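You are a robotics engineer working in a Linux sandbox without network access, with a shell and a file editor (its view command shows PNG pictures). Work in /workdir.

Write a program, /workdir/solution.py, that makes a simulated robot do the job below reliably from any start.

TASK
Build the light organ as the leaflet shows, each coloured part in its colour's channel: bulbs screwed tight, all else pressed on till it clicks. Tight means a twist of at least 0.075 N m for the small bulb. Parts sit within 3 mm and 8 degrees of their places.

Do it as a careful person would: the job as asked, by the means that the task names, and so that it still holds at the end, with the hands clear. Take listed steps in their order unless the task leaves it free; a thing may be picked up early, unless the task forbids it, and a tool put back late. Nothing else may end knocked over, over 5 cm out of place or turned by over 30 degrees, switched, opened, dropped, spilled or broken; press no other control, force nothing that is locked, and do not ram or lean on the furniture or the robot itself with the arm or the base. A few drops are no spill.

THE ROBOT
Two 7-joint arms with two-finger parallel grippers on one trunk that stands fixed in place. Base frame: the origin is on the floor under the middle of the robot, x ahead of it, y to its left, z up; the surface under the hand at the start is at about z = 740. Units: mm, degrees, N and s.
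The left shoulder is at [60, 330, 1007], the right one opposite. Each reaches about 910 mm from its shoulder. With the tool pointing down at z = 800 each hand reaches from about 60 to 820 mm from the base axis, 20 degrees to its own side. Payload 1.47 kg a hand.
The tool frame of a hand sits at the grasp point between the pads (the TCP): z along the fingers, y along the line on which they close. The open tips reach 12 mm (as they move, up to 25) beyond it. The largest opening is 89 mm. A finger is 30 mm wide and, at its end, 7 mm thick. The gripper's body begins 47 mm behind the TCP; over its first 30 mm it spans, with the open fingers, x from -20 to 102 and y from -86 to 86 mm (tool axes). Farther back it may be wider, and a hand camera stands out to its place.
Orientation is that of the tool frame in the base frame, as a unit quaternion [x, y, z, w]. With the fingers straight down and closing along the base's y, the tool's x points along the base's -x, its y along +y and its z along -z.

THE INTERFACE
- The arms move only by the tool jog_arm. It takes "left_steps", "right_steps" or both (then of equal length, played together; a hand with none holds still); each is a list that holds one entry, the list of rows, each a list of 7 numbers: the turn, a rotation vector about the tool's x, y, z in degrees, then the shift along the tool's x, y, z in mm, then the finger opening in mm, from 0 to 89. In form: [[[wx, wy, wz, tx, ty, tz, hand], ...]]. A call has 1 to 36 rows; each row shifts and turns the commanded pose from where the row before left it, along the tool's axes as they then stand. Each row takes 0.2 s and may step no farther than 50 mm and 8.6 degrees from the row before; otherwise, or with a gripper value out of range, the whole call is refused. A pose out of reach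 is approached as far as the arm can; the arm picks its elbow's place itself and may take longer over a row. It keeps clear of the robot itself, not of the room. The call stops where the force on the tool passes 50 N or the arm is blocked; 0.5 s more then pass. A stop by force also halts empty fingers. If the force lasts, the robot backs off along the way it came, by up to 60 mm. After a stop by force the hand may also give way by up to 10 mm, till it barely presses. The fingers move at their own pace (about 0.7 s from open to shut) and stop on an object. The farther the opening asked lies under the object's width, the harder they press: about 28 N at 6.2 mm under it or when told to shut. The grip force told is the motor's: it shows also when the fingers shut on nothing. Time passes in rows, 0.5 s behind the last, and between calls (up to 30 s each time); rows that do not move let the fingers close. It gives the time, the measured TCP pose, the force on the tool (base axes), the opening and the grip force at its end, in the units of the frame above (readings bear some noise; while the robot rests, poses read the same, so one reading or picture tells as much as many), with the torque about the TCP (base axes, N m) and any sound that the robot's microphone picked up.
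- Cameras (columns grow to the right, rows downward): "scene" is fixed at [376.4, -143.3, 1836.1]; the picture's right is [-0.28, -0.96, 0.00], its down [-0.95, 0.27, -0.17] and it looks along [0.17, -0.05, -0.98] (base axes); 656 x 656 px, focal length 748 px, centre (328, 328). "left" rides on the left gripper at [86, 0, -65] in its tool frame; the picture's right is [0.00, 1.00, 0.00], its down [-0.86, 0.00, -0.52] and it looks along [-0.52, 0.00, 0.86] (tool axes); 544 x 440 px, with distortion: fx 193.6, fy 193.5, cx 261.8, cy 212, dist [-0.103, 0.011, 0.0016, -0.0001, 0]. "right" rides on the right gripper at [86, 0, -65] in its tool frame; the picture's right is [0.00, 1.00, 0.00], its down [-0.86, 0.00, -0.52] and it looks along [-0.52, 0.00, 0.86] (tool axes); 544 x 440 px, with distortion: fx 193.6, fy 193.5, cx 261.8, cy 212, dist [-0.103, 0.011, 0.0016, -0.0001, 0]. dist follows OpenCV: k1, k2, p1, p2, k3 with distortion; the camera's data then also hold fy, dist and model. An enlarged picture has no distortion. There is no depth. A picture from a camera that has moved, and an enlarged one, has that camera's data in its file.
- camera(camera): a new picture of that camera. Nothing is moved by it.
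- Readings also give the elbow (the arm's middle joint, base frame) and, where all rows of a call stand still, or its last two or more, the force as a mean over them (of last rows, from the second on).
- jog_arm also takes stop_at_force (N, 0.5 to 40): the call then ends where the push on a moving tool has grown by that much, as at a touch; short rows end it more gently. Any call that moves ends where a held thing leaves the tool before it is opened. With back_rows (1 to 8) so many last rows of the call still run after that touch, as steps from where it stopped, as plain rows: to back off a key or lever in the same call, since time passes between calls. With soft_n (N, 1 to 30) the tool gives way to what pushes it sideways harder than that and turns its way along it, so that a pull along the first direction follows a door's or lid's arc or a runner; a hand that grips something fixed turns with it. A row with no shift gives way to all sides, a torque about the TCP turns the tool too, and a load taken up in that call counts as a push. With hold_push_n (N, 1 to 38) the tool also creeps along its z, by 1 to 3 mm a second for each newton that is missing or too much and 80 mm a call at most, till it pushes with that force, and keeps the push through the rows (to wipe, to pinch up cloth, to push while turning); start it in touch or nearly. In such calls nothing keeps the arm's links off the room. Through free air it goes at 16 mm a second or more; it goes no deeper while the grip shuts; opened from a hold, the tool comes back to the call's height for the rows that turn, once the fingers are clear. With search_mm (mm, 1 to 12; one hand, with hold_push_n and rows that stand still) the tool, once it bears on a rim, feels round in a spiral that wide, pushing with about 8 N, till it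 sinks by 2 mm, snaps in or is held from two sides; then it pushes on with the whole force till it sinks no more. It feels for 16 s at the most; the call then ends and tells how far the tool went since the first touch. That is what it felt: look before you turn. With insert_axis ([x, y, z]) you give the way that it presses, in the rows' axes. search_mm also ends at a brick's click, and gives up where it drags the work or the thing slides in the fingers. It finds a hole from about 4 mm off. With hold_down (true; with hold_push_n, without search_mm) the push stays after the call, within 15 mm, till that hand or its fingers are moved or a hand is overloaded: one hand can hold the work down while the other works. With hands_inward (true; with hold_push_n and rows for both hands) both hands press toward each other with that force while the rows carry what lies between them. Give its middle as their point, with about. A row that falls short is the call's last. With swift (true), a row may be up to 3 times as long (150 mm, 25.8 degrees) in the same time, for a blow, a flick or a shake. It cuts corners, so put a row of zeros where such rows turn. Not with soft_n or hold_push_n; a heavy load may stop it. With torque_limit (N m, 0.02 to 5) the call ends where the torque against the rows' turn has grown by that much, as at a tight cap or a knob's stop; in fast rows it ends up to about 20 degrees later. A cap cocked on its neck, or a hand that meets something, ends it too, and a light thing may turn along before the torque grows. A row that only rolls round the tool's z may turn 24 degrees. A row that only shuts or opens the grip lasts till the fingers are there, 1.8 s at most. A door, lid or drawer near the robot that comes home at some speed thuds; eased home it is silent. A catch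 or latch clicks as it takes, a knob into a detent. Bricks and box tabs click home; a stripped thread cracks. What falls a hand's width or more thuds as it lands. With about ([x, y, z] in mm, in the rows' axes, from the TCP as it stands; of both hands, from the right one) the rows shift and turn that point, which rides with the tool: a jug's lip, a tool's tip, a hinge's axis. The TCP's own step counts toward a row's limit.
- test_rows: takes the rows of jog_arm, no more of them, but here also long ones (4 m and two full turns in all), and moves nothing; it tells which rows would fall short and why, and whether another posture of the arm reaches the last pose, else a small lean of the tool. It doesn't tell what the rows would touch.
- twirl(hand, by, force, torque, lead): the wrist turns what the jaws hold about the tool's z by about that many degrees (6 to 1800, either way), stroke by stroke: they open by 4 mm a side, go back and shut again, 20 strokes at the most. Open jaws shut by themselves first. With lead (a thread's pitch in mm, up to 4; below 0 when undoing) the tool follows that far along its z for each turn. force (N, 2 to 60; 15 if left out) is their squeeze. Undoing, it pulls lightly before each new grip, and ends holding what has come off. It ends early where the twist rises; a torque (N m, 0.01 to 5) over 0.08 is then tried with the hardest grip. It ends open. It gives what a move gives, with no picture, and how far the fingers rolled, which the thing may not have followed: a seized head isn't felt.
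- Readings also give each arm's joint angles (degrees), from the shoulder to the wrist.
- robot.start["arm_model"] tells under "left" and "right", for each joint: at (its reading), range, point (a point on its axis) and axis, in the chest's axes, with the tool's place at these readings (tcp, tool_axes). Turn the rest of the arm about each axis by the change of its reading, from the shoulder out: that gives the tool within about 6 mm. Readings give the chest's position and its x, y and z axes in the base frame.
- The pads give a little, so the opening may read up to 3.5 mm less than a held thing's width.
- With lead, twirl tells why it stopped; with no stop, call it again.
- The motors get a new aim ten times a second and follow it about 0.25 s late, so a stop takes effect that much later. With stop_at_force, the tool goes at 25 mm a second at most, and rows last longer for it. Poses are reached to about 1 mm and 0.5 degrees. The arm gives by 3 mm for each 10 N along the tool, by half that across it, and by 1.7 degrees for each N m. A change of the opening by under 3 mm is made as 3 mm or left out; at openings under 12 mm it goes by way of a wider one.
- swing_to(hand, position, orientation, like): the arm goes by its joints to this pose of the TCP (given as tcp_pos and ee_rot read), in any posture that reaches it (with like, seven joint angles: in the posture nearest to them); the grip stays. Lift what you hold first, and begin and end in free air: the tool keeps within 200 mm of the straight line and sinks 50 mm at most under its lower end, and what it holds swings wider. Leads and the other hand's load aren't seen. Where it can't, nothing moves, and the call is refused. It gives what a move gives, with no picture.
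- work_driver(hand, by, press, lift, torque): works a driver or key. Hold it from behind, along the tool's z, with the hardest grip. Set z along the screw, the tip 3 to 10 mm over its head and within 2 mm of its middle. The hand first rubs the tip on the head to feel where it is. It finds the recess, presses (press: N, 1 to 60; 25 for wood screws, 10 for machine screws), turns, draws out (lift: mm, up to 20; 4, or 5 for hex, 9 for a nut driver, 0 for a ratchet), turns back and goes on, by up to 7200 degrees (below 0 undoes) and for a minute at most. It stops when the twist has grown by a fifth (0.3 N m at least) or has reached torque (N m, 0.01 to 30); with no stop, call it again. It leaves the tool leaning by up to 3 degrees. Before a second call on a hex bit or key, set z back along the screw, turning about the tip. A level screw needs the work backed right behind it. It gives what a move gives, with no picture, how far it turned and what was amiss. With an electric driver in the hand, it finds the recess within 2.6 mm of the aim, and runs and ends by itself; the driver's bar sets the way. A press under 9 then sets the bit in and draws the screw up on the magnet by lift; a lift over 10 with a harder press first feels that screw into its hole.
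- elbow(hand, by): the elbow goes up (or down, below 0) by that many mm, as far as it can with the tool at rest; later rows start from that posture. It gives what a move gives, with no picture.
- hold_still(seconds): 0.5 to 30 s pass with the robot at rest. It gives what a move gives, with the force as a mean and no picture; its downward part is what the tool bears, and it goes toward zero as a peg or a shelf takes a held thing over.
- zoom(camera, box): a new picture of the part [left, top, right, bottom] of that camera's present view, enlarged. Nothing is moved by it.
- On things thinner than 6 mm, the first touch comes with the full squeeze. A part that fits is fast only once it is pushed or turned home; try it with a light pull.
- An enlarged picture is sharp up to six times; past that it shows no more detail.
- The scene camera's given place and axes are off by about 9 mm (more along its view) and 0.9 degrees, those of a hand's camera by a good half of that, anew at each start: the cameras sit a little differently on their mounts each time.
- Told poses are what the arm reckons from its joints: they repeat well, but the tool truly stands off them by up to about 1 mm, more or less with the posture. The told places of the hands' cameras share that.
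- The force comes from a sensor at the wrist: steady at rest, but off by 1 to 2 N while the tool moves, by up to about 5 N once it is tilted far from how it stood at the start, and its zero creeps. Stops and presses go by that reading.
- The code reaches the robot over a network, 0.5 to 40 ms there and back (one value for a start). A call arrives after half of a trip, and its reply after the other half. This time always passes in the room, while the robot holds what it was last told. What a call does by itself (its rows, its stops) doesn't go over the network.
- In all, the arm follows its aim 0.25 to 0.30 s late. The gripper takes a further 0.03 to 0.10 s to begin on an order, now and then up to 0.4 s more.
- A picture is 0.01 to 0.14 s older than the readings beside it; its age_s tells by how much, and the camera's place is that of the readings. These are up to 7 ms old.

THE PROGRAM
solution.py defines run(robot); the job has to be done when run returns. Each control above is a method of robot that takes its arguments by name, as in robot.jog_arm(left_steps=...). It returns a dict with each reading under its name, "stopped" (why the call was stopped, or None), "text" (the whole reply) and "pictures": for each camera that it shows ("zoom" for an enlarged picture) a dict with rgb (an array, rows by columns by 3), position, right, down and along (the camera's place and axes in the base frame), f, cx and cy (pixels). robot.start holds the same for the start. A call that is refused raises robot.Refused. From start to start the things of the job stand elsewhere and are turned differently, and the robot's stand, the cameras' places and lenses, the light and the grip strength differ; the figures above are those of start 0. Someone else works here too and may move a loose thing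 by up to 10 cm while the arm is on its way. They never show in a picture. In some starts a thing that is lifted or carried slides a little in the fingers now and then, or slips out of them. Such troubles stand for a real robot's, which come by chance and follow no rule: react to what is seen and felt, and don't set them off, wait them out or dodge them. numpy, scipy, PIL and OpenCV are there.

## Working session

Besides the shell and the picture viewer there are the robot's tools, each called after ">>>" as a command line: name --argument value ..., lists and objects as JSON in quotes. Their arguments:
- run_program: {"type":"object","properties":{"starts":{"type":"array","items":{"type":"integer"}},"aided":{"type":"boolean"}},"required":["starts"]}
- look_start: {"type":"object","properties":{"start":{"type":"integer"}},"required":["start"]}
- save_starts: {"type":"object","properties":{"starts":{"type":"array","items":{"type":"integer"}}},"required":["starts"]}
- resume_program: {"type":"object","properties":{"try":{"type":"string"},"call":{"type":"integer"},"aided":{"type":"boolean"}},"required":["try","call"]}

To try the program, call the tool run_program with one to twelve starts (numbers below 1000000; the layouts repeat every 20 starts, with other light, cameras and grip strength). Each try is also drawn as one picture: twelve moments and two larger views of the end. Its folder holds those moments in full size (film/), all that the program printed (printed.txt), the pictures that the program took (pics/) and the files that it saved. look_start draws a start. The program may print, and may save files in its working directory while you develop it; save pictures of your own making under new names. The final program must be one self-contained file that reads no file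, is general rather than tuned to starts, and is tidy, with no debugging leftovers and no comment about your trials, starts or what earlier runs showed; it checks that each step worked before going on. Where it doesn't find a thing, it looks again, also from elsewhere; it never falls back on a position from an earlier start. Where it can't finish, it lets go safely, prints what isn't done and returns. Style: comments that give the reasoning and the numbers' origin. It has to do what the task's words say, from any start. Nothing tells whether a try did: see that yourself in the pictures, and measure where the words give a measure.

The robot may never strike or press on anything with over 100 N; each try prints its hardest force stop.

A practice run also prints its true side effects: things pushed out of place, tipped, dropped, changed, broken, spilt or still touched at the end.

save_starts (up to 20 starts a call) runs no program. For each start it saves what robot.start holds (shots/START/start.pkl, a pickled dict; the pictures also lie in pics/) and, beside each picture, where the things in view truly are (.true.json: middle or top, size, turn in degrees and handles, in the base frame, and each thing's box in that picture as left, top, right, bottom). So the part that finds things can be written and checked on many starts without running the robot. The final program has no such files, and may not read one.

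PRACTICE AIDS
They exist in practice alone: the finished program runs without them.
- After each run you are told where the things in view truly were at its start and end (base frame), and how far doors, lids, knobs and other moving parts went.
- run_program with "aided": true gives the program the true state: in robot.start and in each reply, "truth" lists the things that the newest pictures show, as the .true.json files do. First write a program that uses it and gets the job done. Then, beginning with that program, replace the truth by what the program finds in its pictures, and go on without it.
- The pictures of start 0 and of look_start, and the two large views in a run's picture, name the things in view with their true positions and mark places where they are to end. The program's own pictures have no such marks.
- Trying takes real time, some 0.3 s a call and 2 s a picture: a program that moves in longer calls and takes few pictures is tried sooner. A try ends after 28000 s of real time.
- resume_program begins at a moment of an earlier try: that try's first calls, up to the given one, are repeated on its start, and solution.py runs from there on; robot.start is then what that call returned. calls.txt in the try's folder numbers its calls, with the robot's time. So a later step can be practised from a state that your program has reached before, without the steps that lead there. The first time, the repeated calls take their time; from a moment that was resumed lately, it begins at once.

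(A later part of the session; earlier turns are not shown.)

```bash
cd /workdir; ls; wc -l src/*.py exp/*.py; cat exp/h.py exp/full.py; cat src/80_job.py
```

```text
build.py
exp
pics
runs
shots
solution.py
src
start0
tmp
  104 src/10_geometry.py
  187 src/20_arms.py
  147 src/30_views.py
  154 src/40_board.py
  204 src/50_parts.py
   94 src/60_bench.py
  109 src/70_grips.py
  472 src/80_job.py
   51 exp/collect.py
  100 exp/e1.py
    1 exp/full.py
   42 exp/h.py
 1665 total
import pickle,time,sys,traceback,re
class Rec:
    def __init__(s,robot): s.r=robot; s.start=robot.start; s.Refused=robot.Refused; s.n=0; s.truth=None; s.verbose=False; s.t=0
    def __getattr__(s,n):
        def f(**k):
            r=getattr(s.r,n)(**k); s.n+=1; s.t=r.get('time',s.t)
            if 'truth' in r: s.truth=r['truth']
            st=r.get('stopped')
            if st and not any(x in st for x in ('as much as was asked','it sank and','twist at the wrist')): print(f"  [{s.n} {n} t={s.t}]",st[:200])
            if r.get('heard') and 'snap' not in str(r['heard']): print(f"  [{s.n} heard]",r['heard'])
            return r
        return f
NOTES=[]
def dev_draw(v,part,n=300,r=None):
    p=v.project(part.centre); k=(r or part.kind.radius*1.2+12)/v.mm_per_pixel(part.centre)
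    u=np.linspace(-k,k,n); P=np.stack(np.meshgrid(u,u),-1)+p
    im=cv2.remap(v.rgb,P[...,0].astype(np.float32),P[...,1].astype(np.float32),cv2.INTER_CUBIC)*1.2
    for pts,_ in part.kind.pieces:
        pl,px,nn=outline(v,apply(part.pose,pts),part.kind.radius/8)
        for q in (px-p+k)/(2*k)*(n-1): cv2.circle(im,(int(round(q[0])),int(round(q[1]))),1,(255,0,255),-1)
    return im
def note(self,tag,views,part,r=None):
    for v in views:
        im=dev_draw(v,part,r=r); cv2.putText(im,f"{self.robot.n} {tag} {v.camera.name[0]} {part.score:.2f}",(2,14),0,0.5,(255,255,255))
        cv2.imwrite(f'n{len(NOTES):03d}.jpg',np.clip(im,0,255).astype(np.uint8)[...,::-1]); 
        NOTES.append(dict(tag=tag,n=self.robot.n,score=part.score,cam=v.camera.name,rgb=cv2.imencode('.jpg',np.clip(v.rgb,0,255).astype(np.uint8),[cv2.IMWRITE_JPEG_QUALITY,97,cv2.IMWRITE_JPEG_SAMPLING_FACTOR,0x111111])[1],frame=v.frame,f=v.f,middle=v.middle,tool=v.tool,kind=part.kind.name,colour=part.colour,pose=part.pose,
            tools={a.name:(a.pose,a.gap) for a in self.arms},board=self.board,truth=self.robot.truth))
Job.note=note
def where(self,tag,ch):
    R=self.right; p=inv(self.seat(R.load.kind,ch))@R.pose@R.load.pose
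    print('  ',tag,p[:2,3].round(2),round(self.load_height(),1),f't={self.robot.t}')
Job.where=where
def true_of(job,part):
    c=[t for t in (job.robot.truth or []) if part.kind.name.split()[-1] in t['name']]
    if not c: return None
    t=min(c,key=lambda t:np.linalg.norm(np.array(t['centre'])-part.centre))
    return (np.array(t['centre'])-part.centre).round(1),t['yaw'],t['tilt']
def harness(robot,body):
    out=sys.stdout; sys.stdout=open('log.txt','w',1); np.set_printoptions(suppress=True,precision=2,linewidth=200)
    try: body(Job(Rec(robot)))
    except Exception: traceback.print_exc(file=sys.stdout)
    pickle.dump(NOTES,open('notes.pkl','wb')); sys.stdout=out
def run(robot): harness(robot,lambda job:job.build())
# --------------------------------------------------------------------------
# The job
# --------------------------------------------------------------------------

KIT = [(FUSE, None), (RELAY, None), (BULB, None)] + [(kind, c) for kind in (CAP, CARD, DOME) for c in COLOURS]

# The middle of each part when it is home, in the frame of the middle channel.
SEATS = {FUSE: (0, -24, 9), RELAY: (-16, -56, 10), CAP: (19, -54, 17.5), BULB: (0, 48, 34),
         CARD: (0, 5, 24), DOME: (0, 48, 33.5)}
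# Its height when it has missed its place by a little and stands on the rim.
RIMS = {FUSE: 17.2, RELAY: 16.0, CAP: 26.5, BULB: 46.0, CARD: 34.0, DOME: 38.2}

# Size and middle of what stands on the board in each channel: relay frame,
# fader, fuse holder, card slot and lamp socket.
FITTINGS = [((24, 20, 6), (-16, -56, 3)), ((10, 28, 19), (19, -54, 9.5)), ((42, 15, 14), (0, -24, 7)),
            ((52, 11, 13), (0, 5, 6.5)), ((26, 26, 20), (0, 48, 10))]

PARKED = {"left": pose([230, 620, 960], tool_turn(60)), "right": pose([120, -660, 960], tool_turn(-80))}
WAITING = {"left": pose([330, 330, 930], tool_turn(0)), "right": pose([330, -520, 930], tool_turn(-30))}
MEETING = np.array([400.0, 20.0, 850.0])  # where a part goes from hand to hand
HOVER = 70.0  # from here the hand camera sees the place of a grip, 30 degrees from above


class Job:
    def __init__(self, robot):
        self.robot = robot
        self.left, self.right = self.arms = Arm(robot, "left"), Arm(robot, "right")
        self.scene = Camera(robot, "scene")
        for arm in self.arms:
            arm.camera, arm.load = Camera(robot, arm.name, arm), None
        self.board, self.fixed = None, None
        self.loose, self.fitted, self.shunned = [], {}, []

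    # ---- Finding things

    def tiles(self):
        """The whole scene in nine enlarged pictures, with the arms out of the way."""
        for arm in self.arms:
            if not np.allclose(arm.told, PARKED[arm.name]):
                arm.swing(PARKED[arm.name])
        step = (self.scene.size[0] - 20) / 3
        return [self.scene.zoom([i * step, j * step, (i + 1) * step + 20, (j + 1) * step + 20])
                for i in range(3) for j in range(3)]

    def board_view(self, arm, roll, pitch, distance):
        """A pose from which the arm's camera sees the base, leaning out as far as it must."""
        centre = self.board[:3, 3]
        azimuth = heading(centre - arm.shoulder)
        for lean in range(0, 60, 10):
            t = viewing_pose(centre, rot(-lean * level(azimuth + 90)) @ tool_turn(azimuth + roll, pitch), distance)
            if arm.posture(t) is not None:
                return t
        return None

    def calibrate(self):
        tiles = self.tiles()
        self.board = spot_board(tiles, (280, -600), (760, 50))
        overview = self.scene.look(self.board[:3, 3], 150)
        self.board = seen = fit_board(overview, self.board)[0]
        views, boards = [], []
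        for arm, stations in ((self.right, ((-150, 12, 300), (-75, 0, 260), (0, 25, 340), (75, 0, 260), (150, 12, 300))),
                              (self.left, ((-150, 31, 330), (-60, 31, 300), (0, 31, 400), (60, 31, 300), (150, 31, 330)))):
            for station in stations:
                t = self.board_view(arm, *station)
                if t is None:
                    continue
                arm.swing(t)
                view = arm.camera.look(self.board[:3, 3], 130)
                if not views:
                    self.board = spot_board([view], self.board[:2, 3] - 50, self.board[:2, 3] + 50)
                board, share = fit_board(view, self.board, (14, 6, 2.5, 1.2))
                if share > 0.5:
                    views.append(view)
                    boards.append(board)
            arm.swing(PARKED[arm.name])
        self.board = calibrate(views, boards)
        self.scene.error = inv(overview.told) @ self.board @ inv(seen) @ overview.told
        self.scene.error = fit_camera(overview, self.board)[0]
        self.loose = find_parts(tiles, BENCH, self.solids(), KIT)
        self.fixed = fixtures(tiles, self.solids() + [part.points for part in self.loose])

    def solids(self):
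        """The base with all that is on it, as convex point sets."""
        boxes = [box_corners((*BOARD_SIZE, BOARD_TOP), (0, 0, -BOARD_TOP / 2))]
        boxes += [box_corners(size, centre) + k * PITCH * EX for size, centre in FITTINGS for k in (-1, 0, 1)]
        return [apply(self.board, points) for points in boxes + [part.points for part in self.fitted.values()]]

    def heights(self, without=None):
        """How high things stand over each cell of the bench."""
        heights = self.fixed.copy()
        for points in self.solids() + [part.points for part in self.loose if part is not without]:
            np.maximum(heights, points[:, 2].max() - TABLE, out=heights, where=BENCH.cover(points, 1))
        return heights

    def survey(self):
        """Looks over the whole bench anew."""
        tiles = self.tiles()
        board, share = fit_board(self.scene.look(self.board[:3, 3], 150), self.board)
        if share < 0.4:
            board = spot_board(tiles, self.board[:2, 3] - 130, self.board[:2, 3] + 130)
            board, share = fit_board(self.scene.look(board[:3, 3], 150), board)
        if share > 0.4:
            self.board = at_height(board, self.board[2, 3])
        self.loose = find_parts(tiles, BENCH, self.solids(), KIT)

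    def candidate(self, kind, colour):
        """The loose part that is most surely of the kind wanted."""
        parts = [part for part in self.loose if part.kind is kind and part.colour == colour
                 and all(np.linalg.norm(part.centre - place) > 10 for place in self.shunned)]
        if not parts:
            raise Setback("it is nowhere to be seen")
        return max(parts, key=lambda part: part.score)

    def look_at(self, arm, part):
        """Takes the part's pose from close by."""
        view = arm.camera.look(part.centre, part.kind.radius + 15)
        fit = fit_part([view], part, (6, 4, 2, 1.5))
        piece = apply(part.pose, part.kind.pieces[0][0].mean(0))
        other = find_at(view, part.kind, part.colour, view.project(piece))
        if other.score > fit.score + 0.1:
            fit = other
        self.note("look", [view], fit)
        if fit.score < 0.4:
            raise Setback("it is not where it was")
        part.pose, part.score, part.top_known = fit.pose, fit.score, fit.top_known
        return view

    def find_top(self, part):
        """Looks at a relay or a cap from one side after another till its print shows."""
        blank = []
        for turn in (45, 225, 135, 315, 0, 180, 90, 270):
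            sides = [axis for axis in part.pose[:3, :3].T if abs(axis[2]) < 0.5]
            t = pose(part.centre + 75 * EZ, tool_turn(heading(sides[0]) + turn))
            t = shifted(t, 25 * t[:3, 0])
            unseen = [s * side for side in sides for s in (1, -1) if not any(s * side @ n > 0.7 for n in blank)]
            arms = [arm for arm in self.arms if self.reachable(arm, t, 0) and clash(t, WIDE, self.fixed) == 0]
            if not arms or not any(normal @ t[:3, 0] > 0.5 for normal in unseen):
                continue
            arm = arms[-1] if part.kind is CAP else arms[0]
            self.make_way(arm)
            self.travel(arm, t)
            view = self.look_at(arm, part)
            marks = face_marks(view, part)
            top, mark = max(marks, key=lambda face: face[1])
            blank += [normal for normal, _ in marks]
            print('  marks', [(n.round(1).tolist(), round(float(m), 2)) for n, m in marks])
            if mark < 0.3:
                if any(not any(s * side @ n > 0.7 for n in blank) for side in sides for s in (1, -1)):
                    continue
                top = -EZ
            part.pose, part.top_known = with_top(view, part, top).pose, True
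            return

    # ---- Moving

    def travel(self, arm, goal, opening=None):
        """Up, across and down, no higher than needed to clear everything by 25 mm."""
        points = gripper_points(arm.gap)[::7]
        if arm.load is not None:
            points = np.vstack([points, arm.load.points])
        heights = cv2.dilate(self.heights(), np.ones((31, 31)))
        start = arm.told
        flat = [at_height(start, 0)] + [at_height(t, 0) for t in arm.route(at_height(goal, start[2, 3]))]
        swept = np.vstack([apply(t, points) for t in flat])
        z = (TABLE + 25 + np.maximum(BENCH.lookup(heights, swept), 50) - swept[:, 2]).max()
        arm.move(at_height(start, max(z, start[2, 3])), at_height(goal, max(z, goal[2, 3])), goal,
                 opening=opening)

    def make_way(self, arm):
        """Takes the other arm out of this one's way."""
        other = self.left if arm is self.right else self.right
        if other.hand * other.told[1, 3] > other.hand * WAITING[other.name][1, 3] + 5:
            self.travel(other, WAITING[other.name])

    def reachable(self, arm, tool, lift=HOVER + 40):
        return abs(arm.roll(tool)) < 160 and all(arm.posture(shifted(tool, up * EZ)) is not None for up in {lift, 0})

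    # ---- Taking a part

    def final_grip(self, part, heights, roll=160):
        """The arm and the grip with which the part can be taken as it lies, or None."""
        upright = part.pose[2, 2] > 0.9
        if part.pose[2, 2] < -0.9:
            return None
        arm, grips = (self.right, top_grips(part)) if upright else (self.left, low_grips(part))
        for grip in sorted(grips, key=lambda grip: abs(arm.roll(grip.tool)) - 10 * grip.width):
            if abs(arm.roll(grip.tool)) < roll and clash(grip.tool, grip.opening, heights) == 0 \
                    and self.reachable(arm, grip.tool):
                return arm, grip
        return None

    def hover(self, arm, part, grip):
        self.make_way(arm)
        self.travel(arm, shifted(grip.tool, HOVER * EZ), grip.opening)
        self.look_at(arm, part)

    def grasp(self, arm, part, grip):
        """From the hover down onto the part, and up with it."""
        arm.opening = grip.opening
        arm.move(shifted(grip.tool, (part.points[:, 2].max() - TABLE + 6) * EZ))
        if arm.feel(grip.tool, 6):
            print('  touched', arm.pose[2, 3] - grip.tool[2, 3])
            if arm.pose[2, 3] > grip.tool[2, 3] + 3:
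                raise Setback("the fingers met something on their way down")
            arm.retreat(0.8 * EZ)
        arm.fingers(0)
        if abs(arm.gap - grip.width) > 3:
            raise Setback(f"the fingers closed to {arm.gap} mm instead of {grip.width:.0f}")
        arm.load, arm.rest = part.at(inv(arm.pose) @ part.pose), grip.tool[:3, :3]
        self.loose.remove(part)
        arm.move(shifted(grip.tool, HOVER * EZ))

    def lay_down(self, arm, suits=None):
        """Sets what the arm holds on a free place, if possible one that suits."""
        heights, load = self.heights(), arm.load
        room = cv2.distanceTransform((heights == 0).astype(np.uint8), cv2.DIST_L2, 3)
        spots = [np.array([x, y, TABLE]) for x in range(320, 660, 20) for y in range(-460, 160, 20)]
        spots.sort(key=lambda spot: np.linalg.norm(spot[:2] - [430, -20]) / 20 - min(BENCH.lookup(room, spot), 70))
        for spot in spots[:80]:
            for yaw in sorted(range(-180, 180, 30), key=abs):
                tool = pose(turn=rot(yaw * EZ) @ arm.rest)
                there = load.at(tool @ load.pose)
                tool = shifted(tool, spot - np.r_[there.centre[:2], there.points[:, 2].min()])
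                there = load.at(tool @ load.pose, 0.9)
                if clash(shifted(tool, EZ), arm.gap + 12, heights) == 0 and self.reachable(arm, tool) \
                        and (suits is None or suits(there, heights)):
                    self.make_way(arm)
                    self.travel(arm, shifted(tool, 14 * EZ))
                    if arm.feel(tool, 5, 3):
                        arm.retreat(0.5 * EZ)
                    arm.fingers(arm.gap + 12)
                    arm.load = None
                    self.loose.append(there)
                    arm.move(shifted(tool, HOVER * EZ))
                    return there
        if suits is None:
            raise Setback("there is no free place on the bench")
        return self.lay_down(arm)

    def fetch(self, part):
        """Takes a part that lies too far away, hemmed in or badly turned with any
        grip, and lays it in the middle, where both hands can get at it."""
        def best(arms):
            heights, options = self.heights(part), []
            for grip in plain_grips(part, (0, 10, -10, 20, -20, 30, -30, 40)):
                cost = clash(grip.tool, grip.opening, heights) + angle_between(grip.tool[:3, 2], -EZ) / 20 + grip.width / 40
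                options += [(cost + abs(arm.roll(grip.tool)) / 500, arm, grip) for arm in arms]
            for _, arm, grip in sorted(options, key=lambda option: option[0]):
                if self.reachable(arm, grip.tool):
                    return arm, grip
            raise Setback("it is out of reach")

        arm, grip = best(self.arms)
        self.hover(arm, part, grip)
        grip = best([arm])[1]
        if not np.allclose(grip.tool[:3, :3], arm.told[:3, :3], atol=0.3):
            self.hover(arm, part, grip)
            grip = best([arm])[1]
        print('  fetch', arm.name, round(angle_between(grip.tool[:3, 2], -EZ)), 'clash', round(clash(grip.tool, grip.opening, self.heights(part)), 1))
        self.grasp(arm, part, grip)
        return self.lay_down(arm, lambda there, heights: not there.top_known or self.final_grip(there, heights, 120))

    def take(self, part):
        """Ends with the part in the right hand, its top towards the wrist."""
        for _ in range(4):
            if not part.top_known:
                self.find_top(part)
            plan = part.top_known and self.final_grip(part, self.heights(part))
            if plan:
                arm, grip = plan
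                self.hover(arm, part, grip)
                plan = part.top_known and self.final_grip(part, self.heights(part), 165)
                if plan and plan[0] is arm:
                    if not np.allclose(plan[1].tool[:3, :3], arm.told[:3, :3], atol=0.3):
                        continue
                    self.grasp(arm, part, plan[1])
                    if arm is self.left:
                        self.hand_over()
                    return
            part = self.fetch(part)
        raise Setback("it does not come to lie so that it can be taken")

    def measure_load(self, holder, viewer, spread, reaches):
        """Where the held part is in the fingers: it can slide and turn between the pads."""
        held = holder.load.at(holder.pose @ holder.load.pose)
        view = viewer.camera.look(held.centre, held.kind.radius + 12)
        tool = view.tool if viewer is holder else holder.pose
        held = holder.load.at(tool @ holder.load.pose)
        fit = fit_part([view], held, reaches, spread, tool[:3, :3], behind_fingers(tool, holder.gap))
        self.note("load", [view], fit)
        moved = inv(tool) @ fit.pose
        print('  load', holder.name, 'by', viewer.name, round(fit.score, 2), (moved[:3, 3] - holder.load.centre).round(1),
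              rotvec(moved[:3, :3] @ holder.load.pose[:3, :3].T).round(1))
        return fit.at(moved, fit.score)

    def hand_over(self):
        """The hands meet at a right angle, so the right one gets the part from its top end."""
        left, right = self.left, self.right
        down = unit([0, 1, -1])  # the way from the part's top end to its foot
        giving = np.column_stack([down, EX, np.cross(down, EX)])
        self.travel(left, pose(MEETING - giving @ left.load.centre, giving))

        def taking():
            held = left.load.at(left.pose @ left.load.pose)
            along = -held.pose[:3, 2]
            side = unit(EX - along * along[0])
            width = np.ptp(extent(held, np.cross(along, side)))
            depth = 5.5 if held.kind is CAP else DEPTHS[held.kind]
            place = held.centre + along * (depth - held.kind.size[2] / 2 - tip_reach(width))
            return held, Grip(pose(place, np.column_stack([side, np.cross(along, side), along])), width, 6)

        held, grip = taking()
        self.travel(right, backed(grip.tool, DEPTHS[held.kind] + 25), grip.opening)
        fit = self.measure_load(left, right, (3, 0.5, 3, 0.5, 5, 0.5), (8, 5, 3, 2, 1.5))
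        if fit.score > 0.4:
            left.load = fit
        held, grip = taking()
        right.move(backed(grip.tool, DEPTHS[held.kind] + 6))
        if right.feel(grip.tool, 6):
            raise Setback("the hands met in the hand-over")
        right.fingers(0)
        if abs(right.gap - grip.width) > 3:
            raise Setback("the right hand did not get hold of it")
        left.fingers(left.gap + 12)
        left.load, right.load, right.rest = None, held.at(inv(right.pose) @ held.pose), tool_turn(0)
        right.load.pose[1, 3] = 0  # the fingers centre it
        left.move(backed(left.told, 50))
        self.gauge()

    def gauge(self):
        """Measures the right hand's load at the meeting place: the left camera sees
        it from beside a finger, and the right one from between the fingers."""
        left, right = self.left, self.right
        self.travel(left, pose(MEETING + [0, 80, 80], tool_turn(90)))
        for viewer, spread, reaches in ((left, (3, 0.2, 3, 0.3, 5, 0.3), (8, 5, 3, 2, 1.5)),
                                        (right, (0.6, 0.2, 0.6, 0.5, 1, 0.5), (3, 2, 1.5))):
            fit = self.measure_load(right, viewer, spread, reaches)
            if fit.score > 0.4:
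                right.load = fit

    # ---- Fitting a part

    def seat(self, kind, channel):
        return self.board @ pose(np.array(SEATS[kind]) + (channel - 1) * PITCH * EX)

    def seated_tool(self, channel):
        """The right hand's pose with its load at home."""
        right, load = self.right, self.right.load
        home = self.seat(load.kind, channel) @ inv(load.pose)
        turns = (0, 180)
        if load.kind in (BULB, DOME):  # round; the fingers go between the neighbours
            turns = heading(self.board[:3, 0]) - heading(home[:3, 1]) + np.array(turns)
        tools = [self.seat(load.kind, channel) @ pose(turn=rot(turn * EZ)) @ inv(load.pose) for turn in turns]
        return min(tools, key=lambda tool: abs(right.roll(tool)))

    def load_height(self):
        return apply(self.right.pose, self.right.load.centre)[2] - self.board[2, 3]

    def find_board(self, kind, channel):
        """The base slides easily, so its pose is taken anew from over each seat."""
        view = self.right.camera.look(self.seat(kind, channel)[:3, 3], 75)
        board, share = fit_board(view, self.board)
        print('  board', round(share, 2), (board[:3, 3] - self.board[:3, 3]).round(1), round(heading(board[:3, 0]) - heading(self.board[:3, 0]), 2))
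        if share < 0.25:
            raise Setback("the base is not where it was")
        self.board = at_height(board, self.board[2, 3])

    def enter(self, channel):
        """Sets the load into the mouth of its seat."""
        right, kind = self.right, self.right.load.kind
        rise = RIMS[kind] - SEATS[kind][2]
        self.make_way(right)
        self.travel(right, shifted(self.seated_tool(channel), (rise + 15) * EZ))
        self.find_board(kind, channel)
        self.measure_load(right, right, (0.6, 0.2, 0.6, 0.5, 1, 0.5), (6, 3, 2, 1.5))
        home = self.seated_tool(channel)
        right.trim(shifted(home, (rise + 3) * EZ))
        right.sounds = ""
        self.where('over', channel)
        right.feel(shifted(right.told, -(rise + 4) * EZ), 4, 2)
        self.where('touch', channel)
        if self.load_height() > RIMS[kind] - 2.5:
            right.jog([right.told] * 3, hold_push_n=10, search_mm=3)
            self.where('search', channel)
        if self.load_height() > RIMS[kind] - 2.5:
            raise Setback("it did not go in")

    def let_go(self):
        right = self.right
        right.fingers(right.gap + 8)
        right.load = None
        right.retreat(45 * EZ)

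    def press(self, part):
        """Presses on the part's top with the shut fingertips."""
        right = self.right
        yaw = yaw_and_lean(right.told[:3, :3])[0]
        top = pose(np.r_[part.centre[:2], part.points[:, 2].max() + tip_reach(0)], tool_turn(yaw))
        right.fingers(0)
        right.move(shifted(top, 14 * EZ))
        right.feel(top, 4, 3)
        for force in (15, 28, 40):
            print('  press', round(right.pose[2, 3] - top[2, 3], 1), force, right.sounds)
            if "snap" not in right.sounds:
                right.feel(shifted(right.told, -(6 + 0.4 * force) * EZ), force, 1.5)
        print('  pressed', round(right.pose[2, 3] - top[2, 3], 1), right.sounds)
        right.retreat(45 * EZ)

    def screw(self):
        right = self.right
        for _ in range(4):
            reply = right.read(self.robot.twirl(hand="right", by=1800, force=20, torque=0.1, lead=2.7))
            right.told, right.opening = right.pose, right.gap
            print('  twirl', round(self.load_height(), 1), reply.get("fingers rolled"), reply["stopped"], right.sounds)
            if "twist" in str(reply["stopped"]):
                break

    def fit(self, channel):
        right = self.right
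        kind = right.load.kind
        self.enter(channel)
        part = right.load.at(self.seat(kind, channel))
        if kind is BULB:
            self.screw()
            self.let_go()
        else:
            if kind is not FUSE:
                for force in (10, 18):
                    if "snap" not in right.sounds:
                        right.feel(shifted(right.told, -(6 + 0.4 * force) * EZ), force, 1.5)
                        self.where(f'push {force} {right.sounds}', channel)
            self.let_go()
            if "snap" not in right.sounds:
                self.press(part)
            if "snap" not in right.sounds:
                print('  NO SNAP')
        self.note("done", [right.camera.look(part.centre, kind.radius + 15)], part)
        self.fitted[kind, channel] = part.at(inv(self.board) @ part.pose)

    def recover(self):
        """After a setback: hands clear and empty, and a fresh look at the bench."""
        for arm in self.arms:
            arm.told = arm.pose
            if arm.gap < 3 or arm.opening > 0:
                arm.load = None
        for arm in self.arms[::-1]:
            if arm.load is None:
                arm.fingers(arm.gap + 12)
            arm.retreat(-50 * arm.told[:3, 2])
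        for arm in self.arms:
            if arm.load is not None:
                self.lay_down(arm)
            self.travel(arm, WAITING[arm.name])
        self.survey()

    def build(self):
        self.calibrate()
        for kind in (FUSE, RELAY, CAP, BULB, CARD, DOME):
            for channel in range(3):
                colour = COLOURS[channel] if (kind, None) not in KIT else None
                for _ in range(4):
                    print(f'{kind.name} {channel} t={self.robot.t} call={self.robot.n}')
                    try:
                        self.take(self.candidate(kind, colour))
                        self.fit(channel)
                        break
                    except Setback as why:
                        print('  SETBACK', why, f't={self.robot.t} call={self.robot.n}')
                        self.recover()
        self.tiles()
```

```bash
cd /workdir; cat src/10_geometry.py src/20_arms.py
```

```text
import cv2
import numpy as np
from scipy.optimize import least_squares
from scipy.spatial.transform import Rotation

# --------------------------------------------------------------------------
# Geometry. A pose is a 4 x 4 matrix; lengths are mm and angles degrees.
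# --------------------------------------------------------------------------

EX, EY, EZ = np.eye(3)
TABLE = 740.0  # height of the bench, from the robot's description


def rot(vector):
    return Rotation.from_rotvec(vector, degrees=True).as_matrix()


def rotvec(matrix):
    return Rotation.from_matrix(matrix).as_rotvec(degrees=True)


def pose(place=(0, 0, 0), turn=None):
    out = np.eye(4)
    out[:3, 3] = place
    if turn is not None:
        out[:3, :3] = turn
    return out


def nudge(six):
    """A small pose from a shift and a rotation vector."""
    return pose(six[:3], rot(six[3:6]))


def inv(t):
    return pose(-t[:3, :3].T @ t[:3, 3], t[:3, :3].T)


def apply(t, points):
    return np.asarray(points, float) @ t[:3, :3].T + t[:3, 3]


def shifted(t, by):
    """The pose moved along the base's axes."""
    return pose(t[:3, 3] + by, t[:3, :3])


def backed(t, by):
    """A tool pose drawn back along its fingers."""
    return shifted(t, -by * t[:3, 2])


def at_height(t, z):
    return shifted(t, (z - t[2, 3]) * EZ)


def unit(v):
    return np.asarray(v, float) / np.linalg.norm(v)


def wrap(angle):
    return (angle + 180.0) % 360.0 - 180.0


def heading(v):
    return np.degrees(np.arctan2(v[1], v[0]))


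def level(angle):
    return np.array([np.cos(np.radians(angle)), np.sin(np.radians(angle)), 0.0])


def angle_between(a, b):
    return np.degrees(np.arccos(np.clip(unit(a) @ unit(b), -1, 1)))


def turn_onto(a, b):
    """The shortest rotation that takes direction a to direction b."""
    axis = np.cross(a, b)
    if np.linalg.norm(axis) < 1e-9:
        return np.eye(3)
    return rot(unit(axis) * angle_between(a, b))


def tool_turn(yaw, pitch=0.0, roll=0.0):
    """Fingers down with the camera towards yaw; pitch lifts the camera's side."""
    return rot(yaw * EZ) @ np.diag([1.0, -1.0, -1.0]) @ rot(roll * EX) @ rot(pitch * EY)


def yaw_and_lean(turn):
    """Splits a tool's orientation into a yaw and the lean that follows it."""
    lean = turn_onto(-EZ, turn[:, 2])
    return heading(lean.T @ turn[:, 0]), rotvec(lean)


def box_corners(size, centre=(0, 0, 0)):
    signs = np.array([[x, y, z] for x in (-1, 1) for y in (-1, 1) for z in (-1, 1)])
    return signs * np.asarray(size) / 2 + centre


class Setback(Exception):
    """A step did not work; the caller looks again and tries anew."""


# --------------------------------------------------------------------------
# The arms
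# --------------------------------------------------------------------------

CAMERA_AT = np.array([86.0, 0.0, -65.0])  # hand camera in the tool frame
CAMERA_ALONG = unit([-0.5175, 0.0, 0.8557])
FINGER_HALF = 15.0  # half the width of a finger
WIDE = 89.0
ROW_MM, ROW_DEG, MAX_ROWS = 45.0, 8.3, 36  # just inside the limits of jog_arm


def tip_reach(gap):
    """How far the tips stand beyond the TCP; felt on the bench at each opening."""
    return float(np.interp(gap, [0, 15, 30, 50, 70, 89], [24.3, 25.0, 24.8, 22.6, 18.7, 12.3]))


class Arm:
    """One arm: its kinematics, its readings and the pose it was last told."""

    def __init__(self, robot, name):
        self.robot, self.name = robot, name
        model = robot.start["arm_model"][name]
        chest = np.array(robot.start["chest position"])
        self.zero = np.array(model["at"])
        self.range = np.array(model["range"])
        self.points = np.array(model["point"]) + chest
        self.axes = np.array([unit(a) for a in model["axis"]])
        self.tool = pose(model["tcp"] + chest, rot(rotvec(np.array(model["tool_axes"]).T)))
        self.shoulder = self.points[0]
        self.hand = -1 if name == "left" else 1  # the left arm is the mirror image
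        self.sounds = ""
        self.read(robot.start)
        self.told, self.opening = self.pose, min(WIDE, self.gap)

    def read(self, reply):
        key = self.name + "_"
        self.pose = pose(reply[key + "tcp_pos"], Rotation.from_quat(reply[key + "ee_rot"]).as_matrix())
        self.gap = reply[key + "finger_gap"]
        self.squeeze = reply[key + "grip_force"]
        self.force = np.array(reply[key + "wrist_force"])
        self.torque = np.array(reply[key + "ft_torque"])
        self.joints = np.array(reply[key + "joint angles"])
        self.sounds += str(reply.get("heard", ""))
        return reply

    def forward(self, joints):
        """The tool's pose, and a point on each joint's axis with that axis."""
        turns = rot(self.axes * (joints - self.zero)[:, None])
        t, points, axes = np.eye(4), [], []
        for point, axis, turn in zip(self.points, self.axes, turns):
            points.append(apply(t, point))
            axes.append(t[:3, :3] @ axis)
            t = t @ pose(point - turn @ point, turn)
        return t @ self.tool, np.array(points), np.array(axes)

    def azimuth(self, t):
        return heading(backed(t, 250)[:3, 3] - self.shoulder)  # the wrist is 250 mm back

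    def roll(self, t):
        """Yaw of the hand against the arm's plane; the last joint follows it."""
        return wrap(yaw_and_lean(t[:3, :3])[0] - self.azimuth(t))

    def posture(self, t):
        """Joint angles for this pose with the elbow up, or None where there are none."""
        if np.linalg.norm(backed(t, 247)[:3, 3] - self.shoulder) > 730:
            return None
        q = np.array([self.hand * self.azimuth(t), 10, 0, 100, 0, 70, -self.hand * self.roll(t)])
        free = [0, 1, 3, 4, 5, 6]
        low, high = self.range[:, 0] + 5, self.range[:, 1] - 5
        low[3] = 38  # the elbow is straight at 23 degrees; stay clear of that
        for _ in range(30):
            tool, points, axes = self.forward(q)
            error = np.r_[(t[:3, 3] - tool[:3, 3]) / 300, np.radians(rotvec(t[:3, :3] @ tool[:3, :3].T))]
            if np.linalg.norm(error) < 3e-3:
                return q
            jac = np.vstack([np.cross(axes, tool[:3, 3] - points).T / 300, axes.T])[:, free]
            step = np.degrees(jac.T @ np.linalg.solve(jac @ jac.T + 2e-4 * np.eye(6), error))
            q[free] += step * min(1.0, 25 / abs(step).max())
            q = np.clip(q, low, high)
        return None

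    def line(self, start, end, mm=ROW_MM, deg=ROW_DEG, roll=None):
        """Poses along a straight line. Given the wrist's present roll, the hand
        yaws the way round that keeps the last joint inside its range."""
        yaw0, lean0 = yaw_and_lean(start[:3, :3])
        yaw1, lean1 = yaw_and_lean(end[:3, :3])
        swing = wrap(yaw1 - yaw0)
        if roll is not None:
            wanted = self.roll(end) - roll + wrap(self.azimuth(end) - self.azimuth(start))
            swing = wanted + wrap(swing - wanted)
        way = end[:3, 3] - start[:3, 3]
        turn = np.hypot(swing, 1.2 * np.linalg.norm(lean1 - lean0))
        n = max(1, int(np.ceil(max(np.linalg.norm(way) / mm, turn / deg))))
        while True:
            poses = [pose(start[:3, 3] + s * way, rot(lean0 + s * (lean1 - lean0)) @ tool_turn(yaw0 + s * swing))
                     for s in np.arange(n + 1) / n]
            if all(np.linalg.norm(rotvec(a[:3, :3].T @ b[:3, :3])) <= ROW_DEG + 0.2
                   for a, b in zip(poses, poses[1:])):
                return poses[1:]
            n += 1

    def route(self, *stops):
        """Poses through several stops, minding the range of the last joint."""
        guess = -self.hand * self.joints[6]
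        roll = guess + wrap(self.roll(self.told) - guess)
        poses = [self.told]
        for stop in stops:
            if np.allclose(stop[:3, :3], poses[-1][:3, :3], atol=0.05) and \
                    np.linalg.norm(stop[:2, 3] - poses[-1][:2, 3]) < 60:
                poses += self.line(poses[-1], stop)
            else:
                poses += self.line(poses[-1], stop, roll=roll)
                roll = self.roll(stop)
        return poses[1:]

    def rows(self, poses):
        rows, last = [], self.told
        for t in poses:
            step = inv(last) @ t
            rows.append([*map(float, rotvec(step[:3, :3])), *map(float, step[:3, 3]), float(self.opening)])
            last = t
        return rows

    def jog(self, poses, **options):
        """Plays the poses as rows and returns the reply of the last call."""
        for i in range(0, len(poses), MAX_ROWS):
            chunk = poses[i:i + MAX_ROWS]
            reply = self.read(self.robot.jog_arm(**{self.name + "_steps": [self.rows(chunk)]}, **options))
            self.told = chunk[-1]
            if reply["stopped"] or "hold_push_n" in options:
                self.told = self.pose  # the robot's own aim is now where the tool is
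                break
        return reply

    def move(self, *stops, opening=None):
        """Moves through free air and comes to rest."""
        if opening is not None:
            self.opening = float(np.clip(opening, 0, WIDE))
        reply = self.jog(self.route(*stops) + [stops[-1]] * 2)
        off = inv(stops[-1]) @ self.pose
        if reply["stopped"] or np.linalg.norm(off[:3, 3]) > 3 or np.linalg.norm(rotvec(off[:3, :3])) > 2:
            self.told = self.pose
            raise Setback(f"the {self.name} arm fell short by {np.linalg.norm(off[:3, 3]):.0f} mm: {reply['stopped']}")

    def trim(self, goal):
        """Moves to a pose near by, and takes out what the readings show to be left over."""
        self.move(goal)
        for _ in range(3):
            left_over = inv(self.pose) @ goal
            if np.linalg.norm(left_over[:3, 3]) < 0.25 and np.linalg.norm(rotvec(left_over[:3, :3])) < 0.25:
                break
            self.told = self.pose
            self.move(goal)

    def retreat(self, by):
        """Draws away from a touch. While pushing, the robot's aim is not where the
        tool is, so afterwards the aim is taken from the readings."""
        self.jog(self.line(self.told, shifted(self.told, by), 15) + [shifted(self.told, by)] * 2)
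        self.told = self.pose

    def feel(self, end, force, mm=5.0):
        """Moves till the tool is pushed with that force; tells whether it was."""
        return bool(self.jog(self.line(self.told, end, mm), stop_at_force=force)["stopped"])

    def fingers(self, opening):
        self.opening = float(np.clip(opening, 0, WIDE))
        return self.jog([self.told] * 3)

    def swing(self, t):
        """Goes by the joints, which also brings the elbow back up."""
        like = self.posture(t)
        if like is None:
            raise Setback(f"the {self.name} arm has no posture for that pose")
        try:
            reply = self.read(self.robot.swing_to(
                hand=self.name, position=t[:3, 3].tolist(), like=like.tolist(),
                orientation=Rotation.from_matrix(t[:3, :3]).as_quat().tolist()))
        except self.robot.Refused as why:
            raise Setback(f"the {self.name} arm cannot swing there: {why}") from why
        self.told = self.pose if reply["stopped"] else t


def viewing_pose(target, turn, distance):
    """The tool pose whose camera has the target straight ahead at that distance."""
    return pose(target - turn @ (CAMERA_AT + distance * CAMERA_ALONG), turn)
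```

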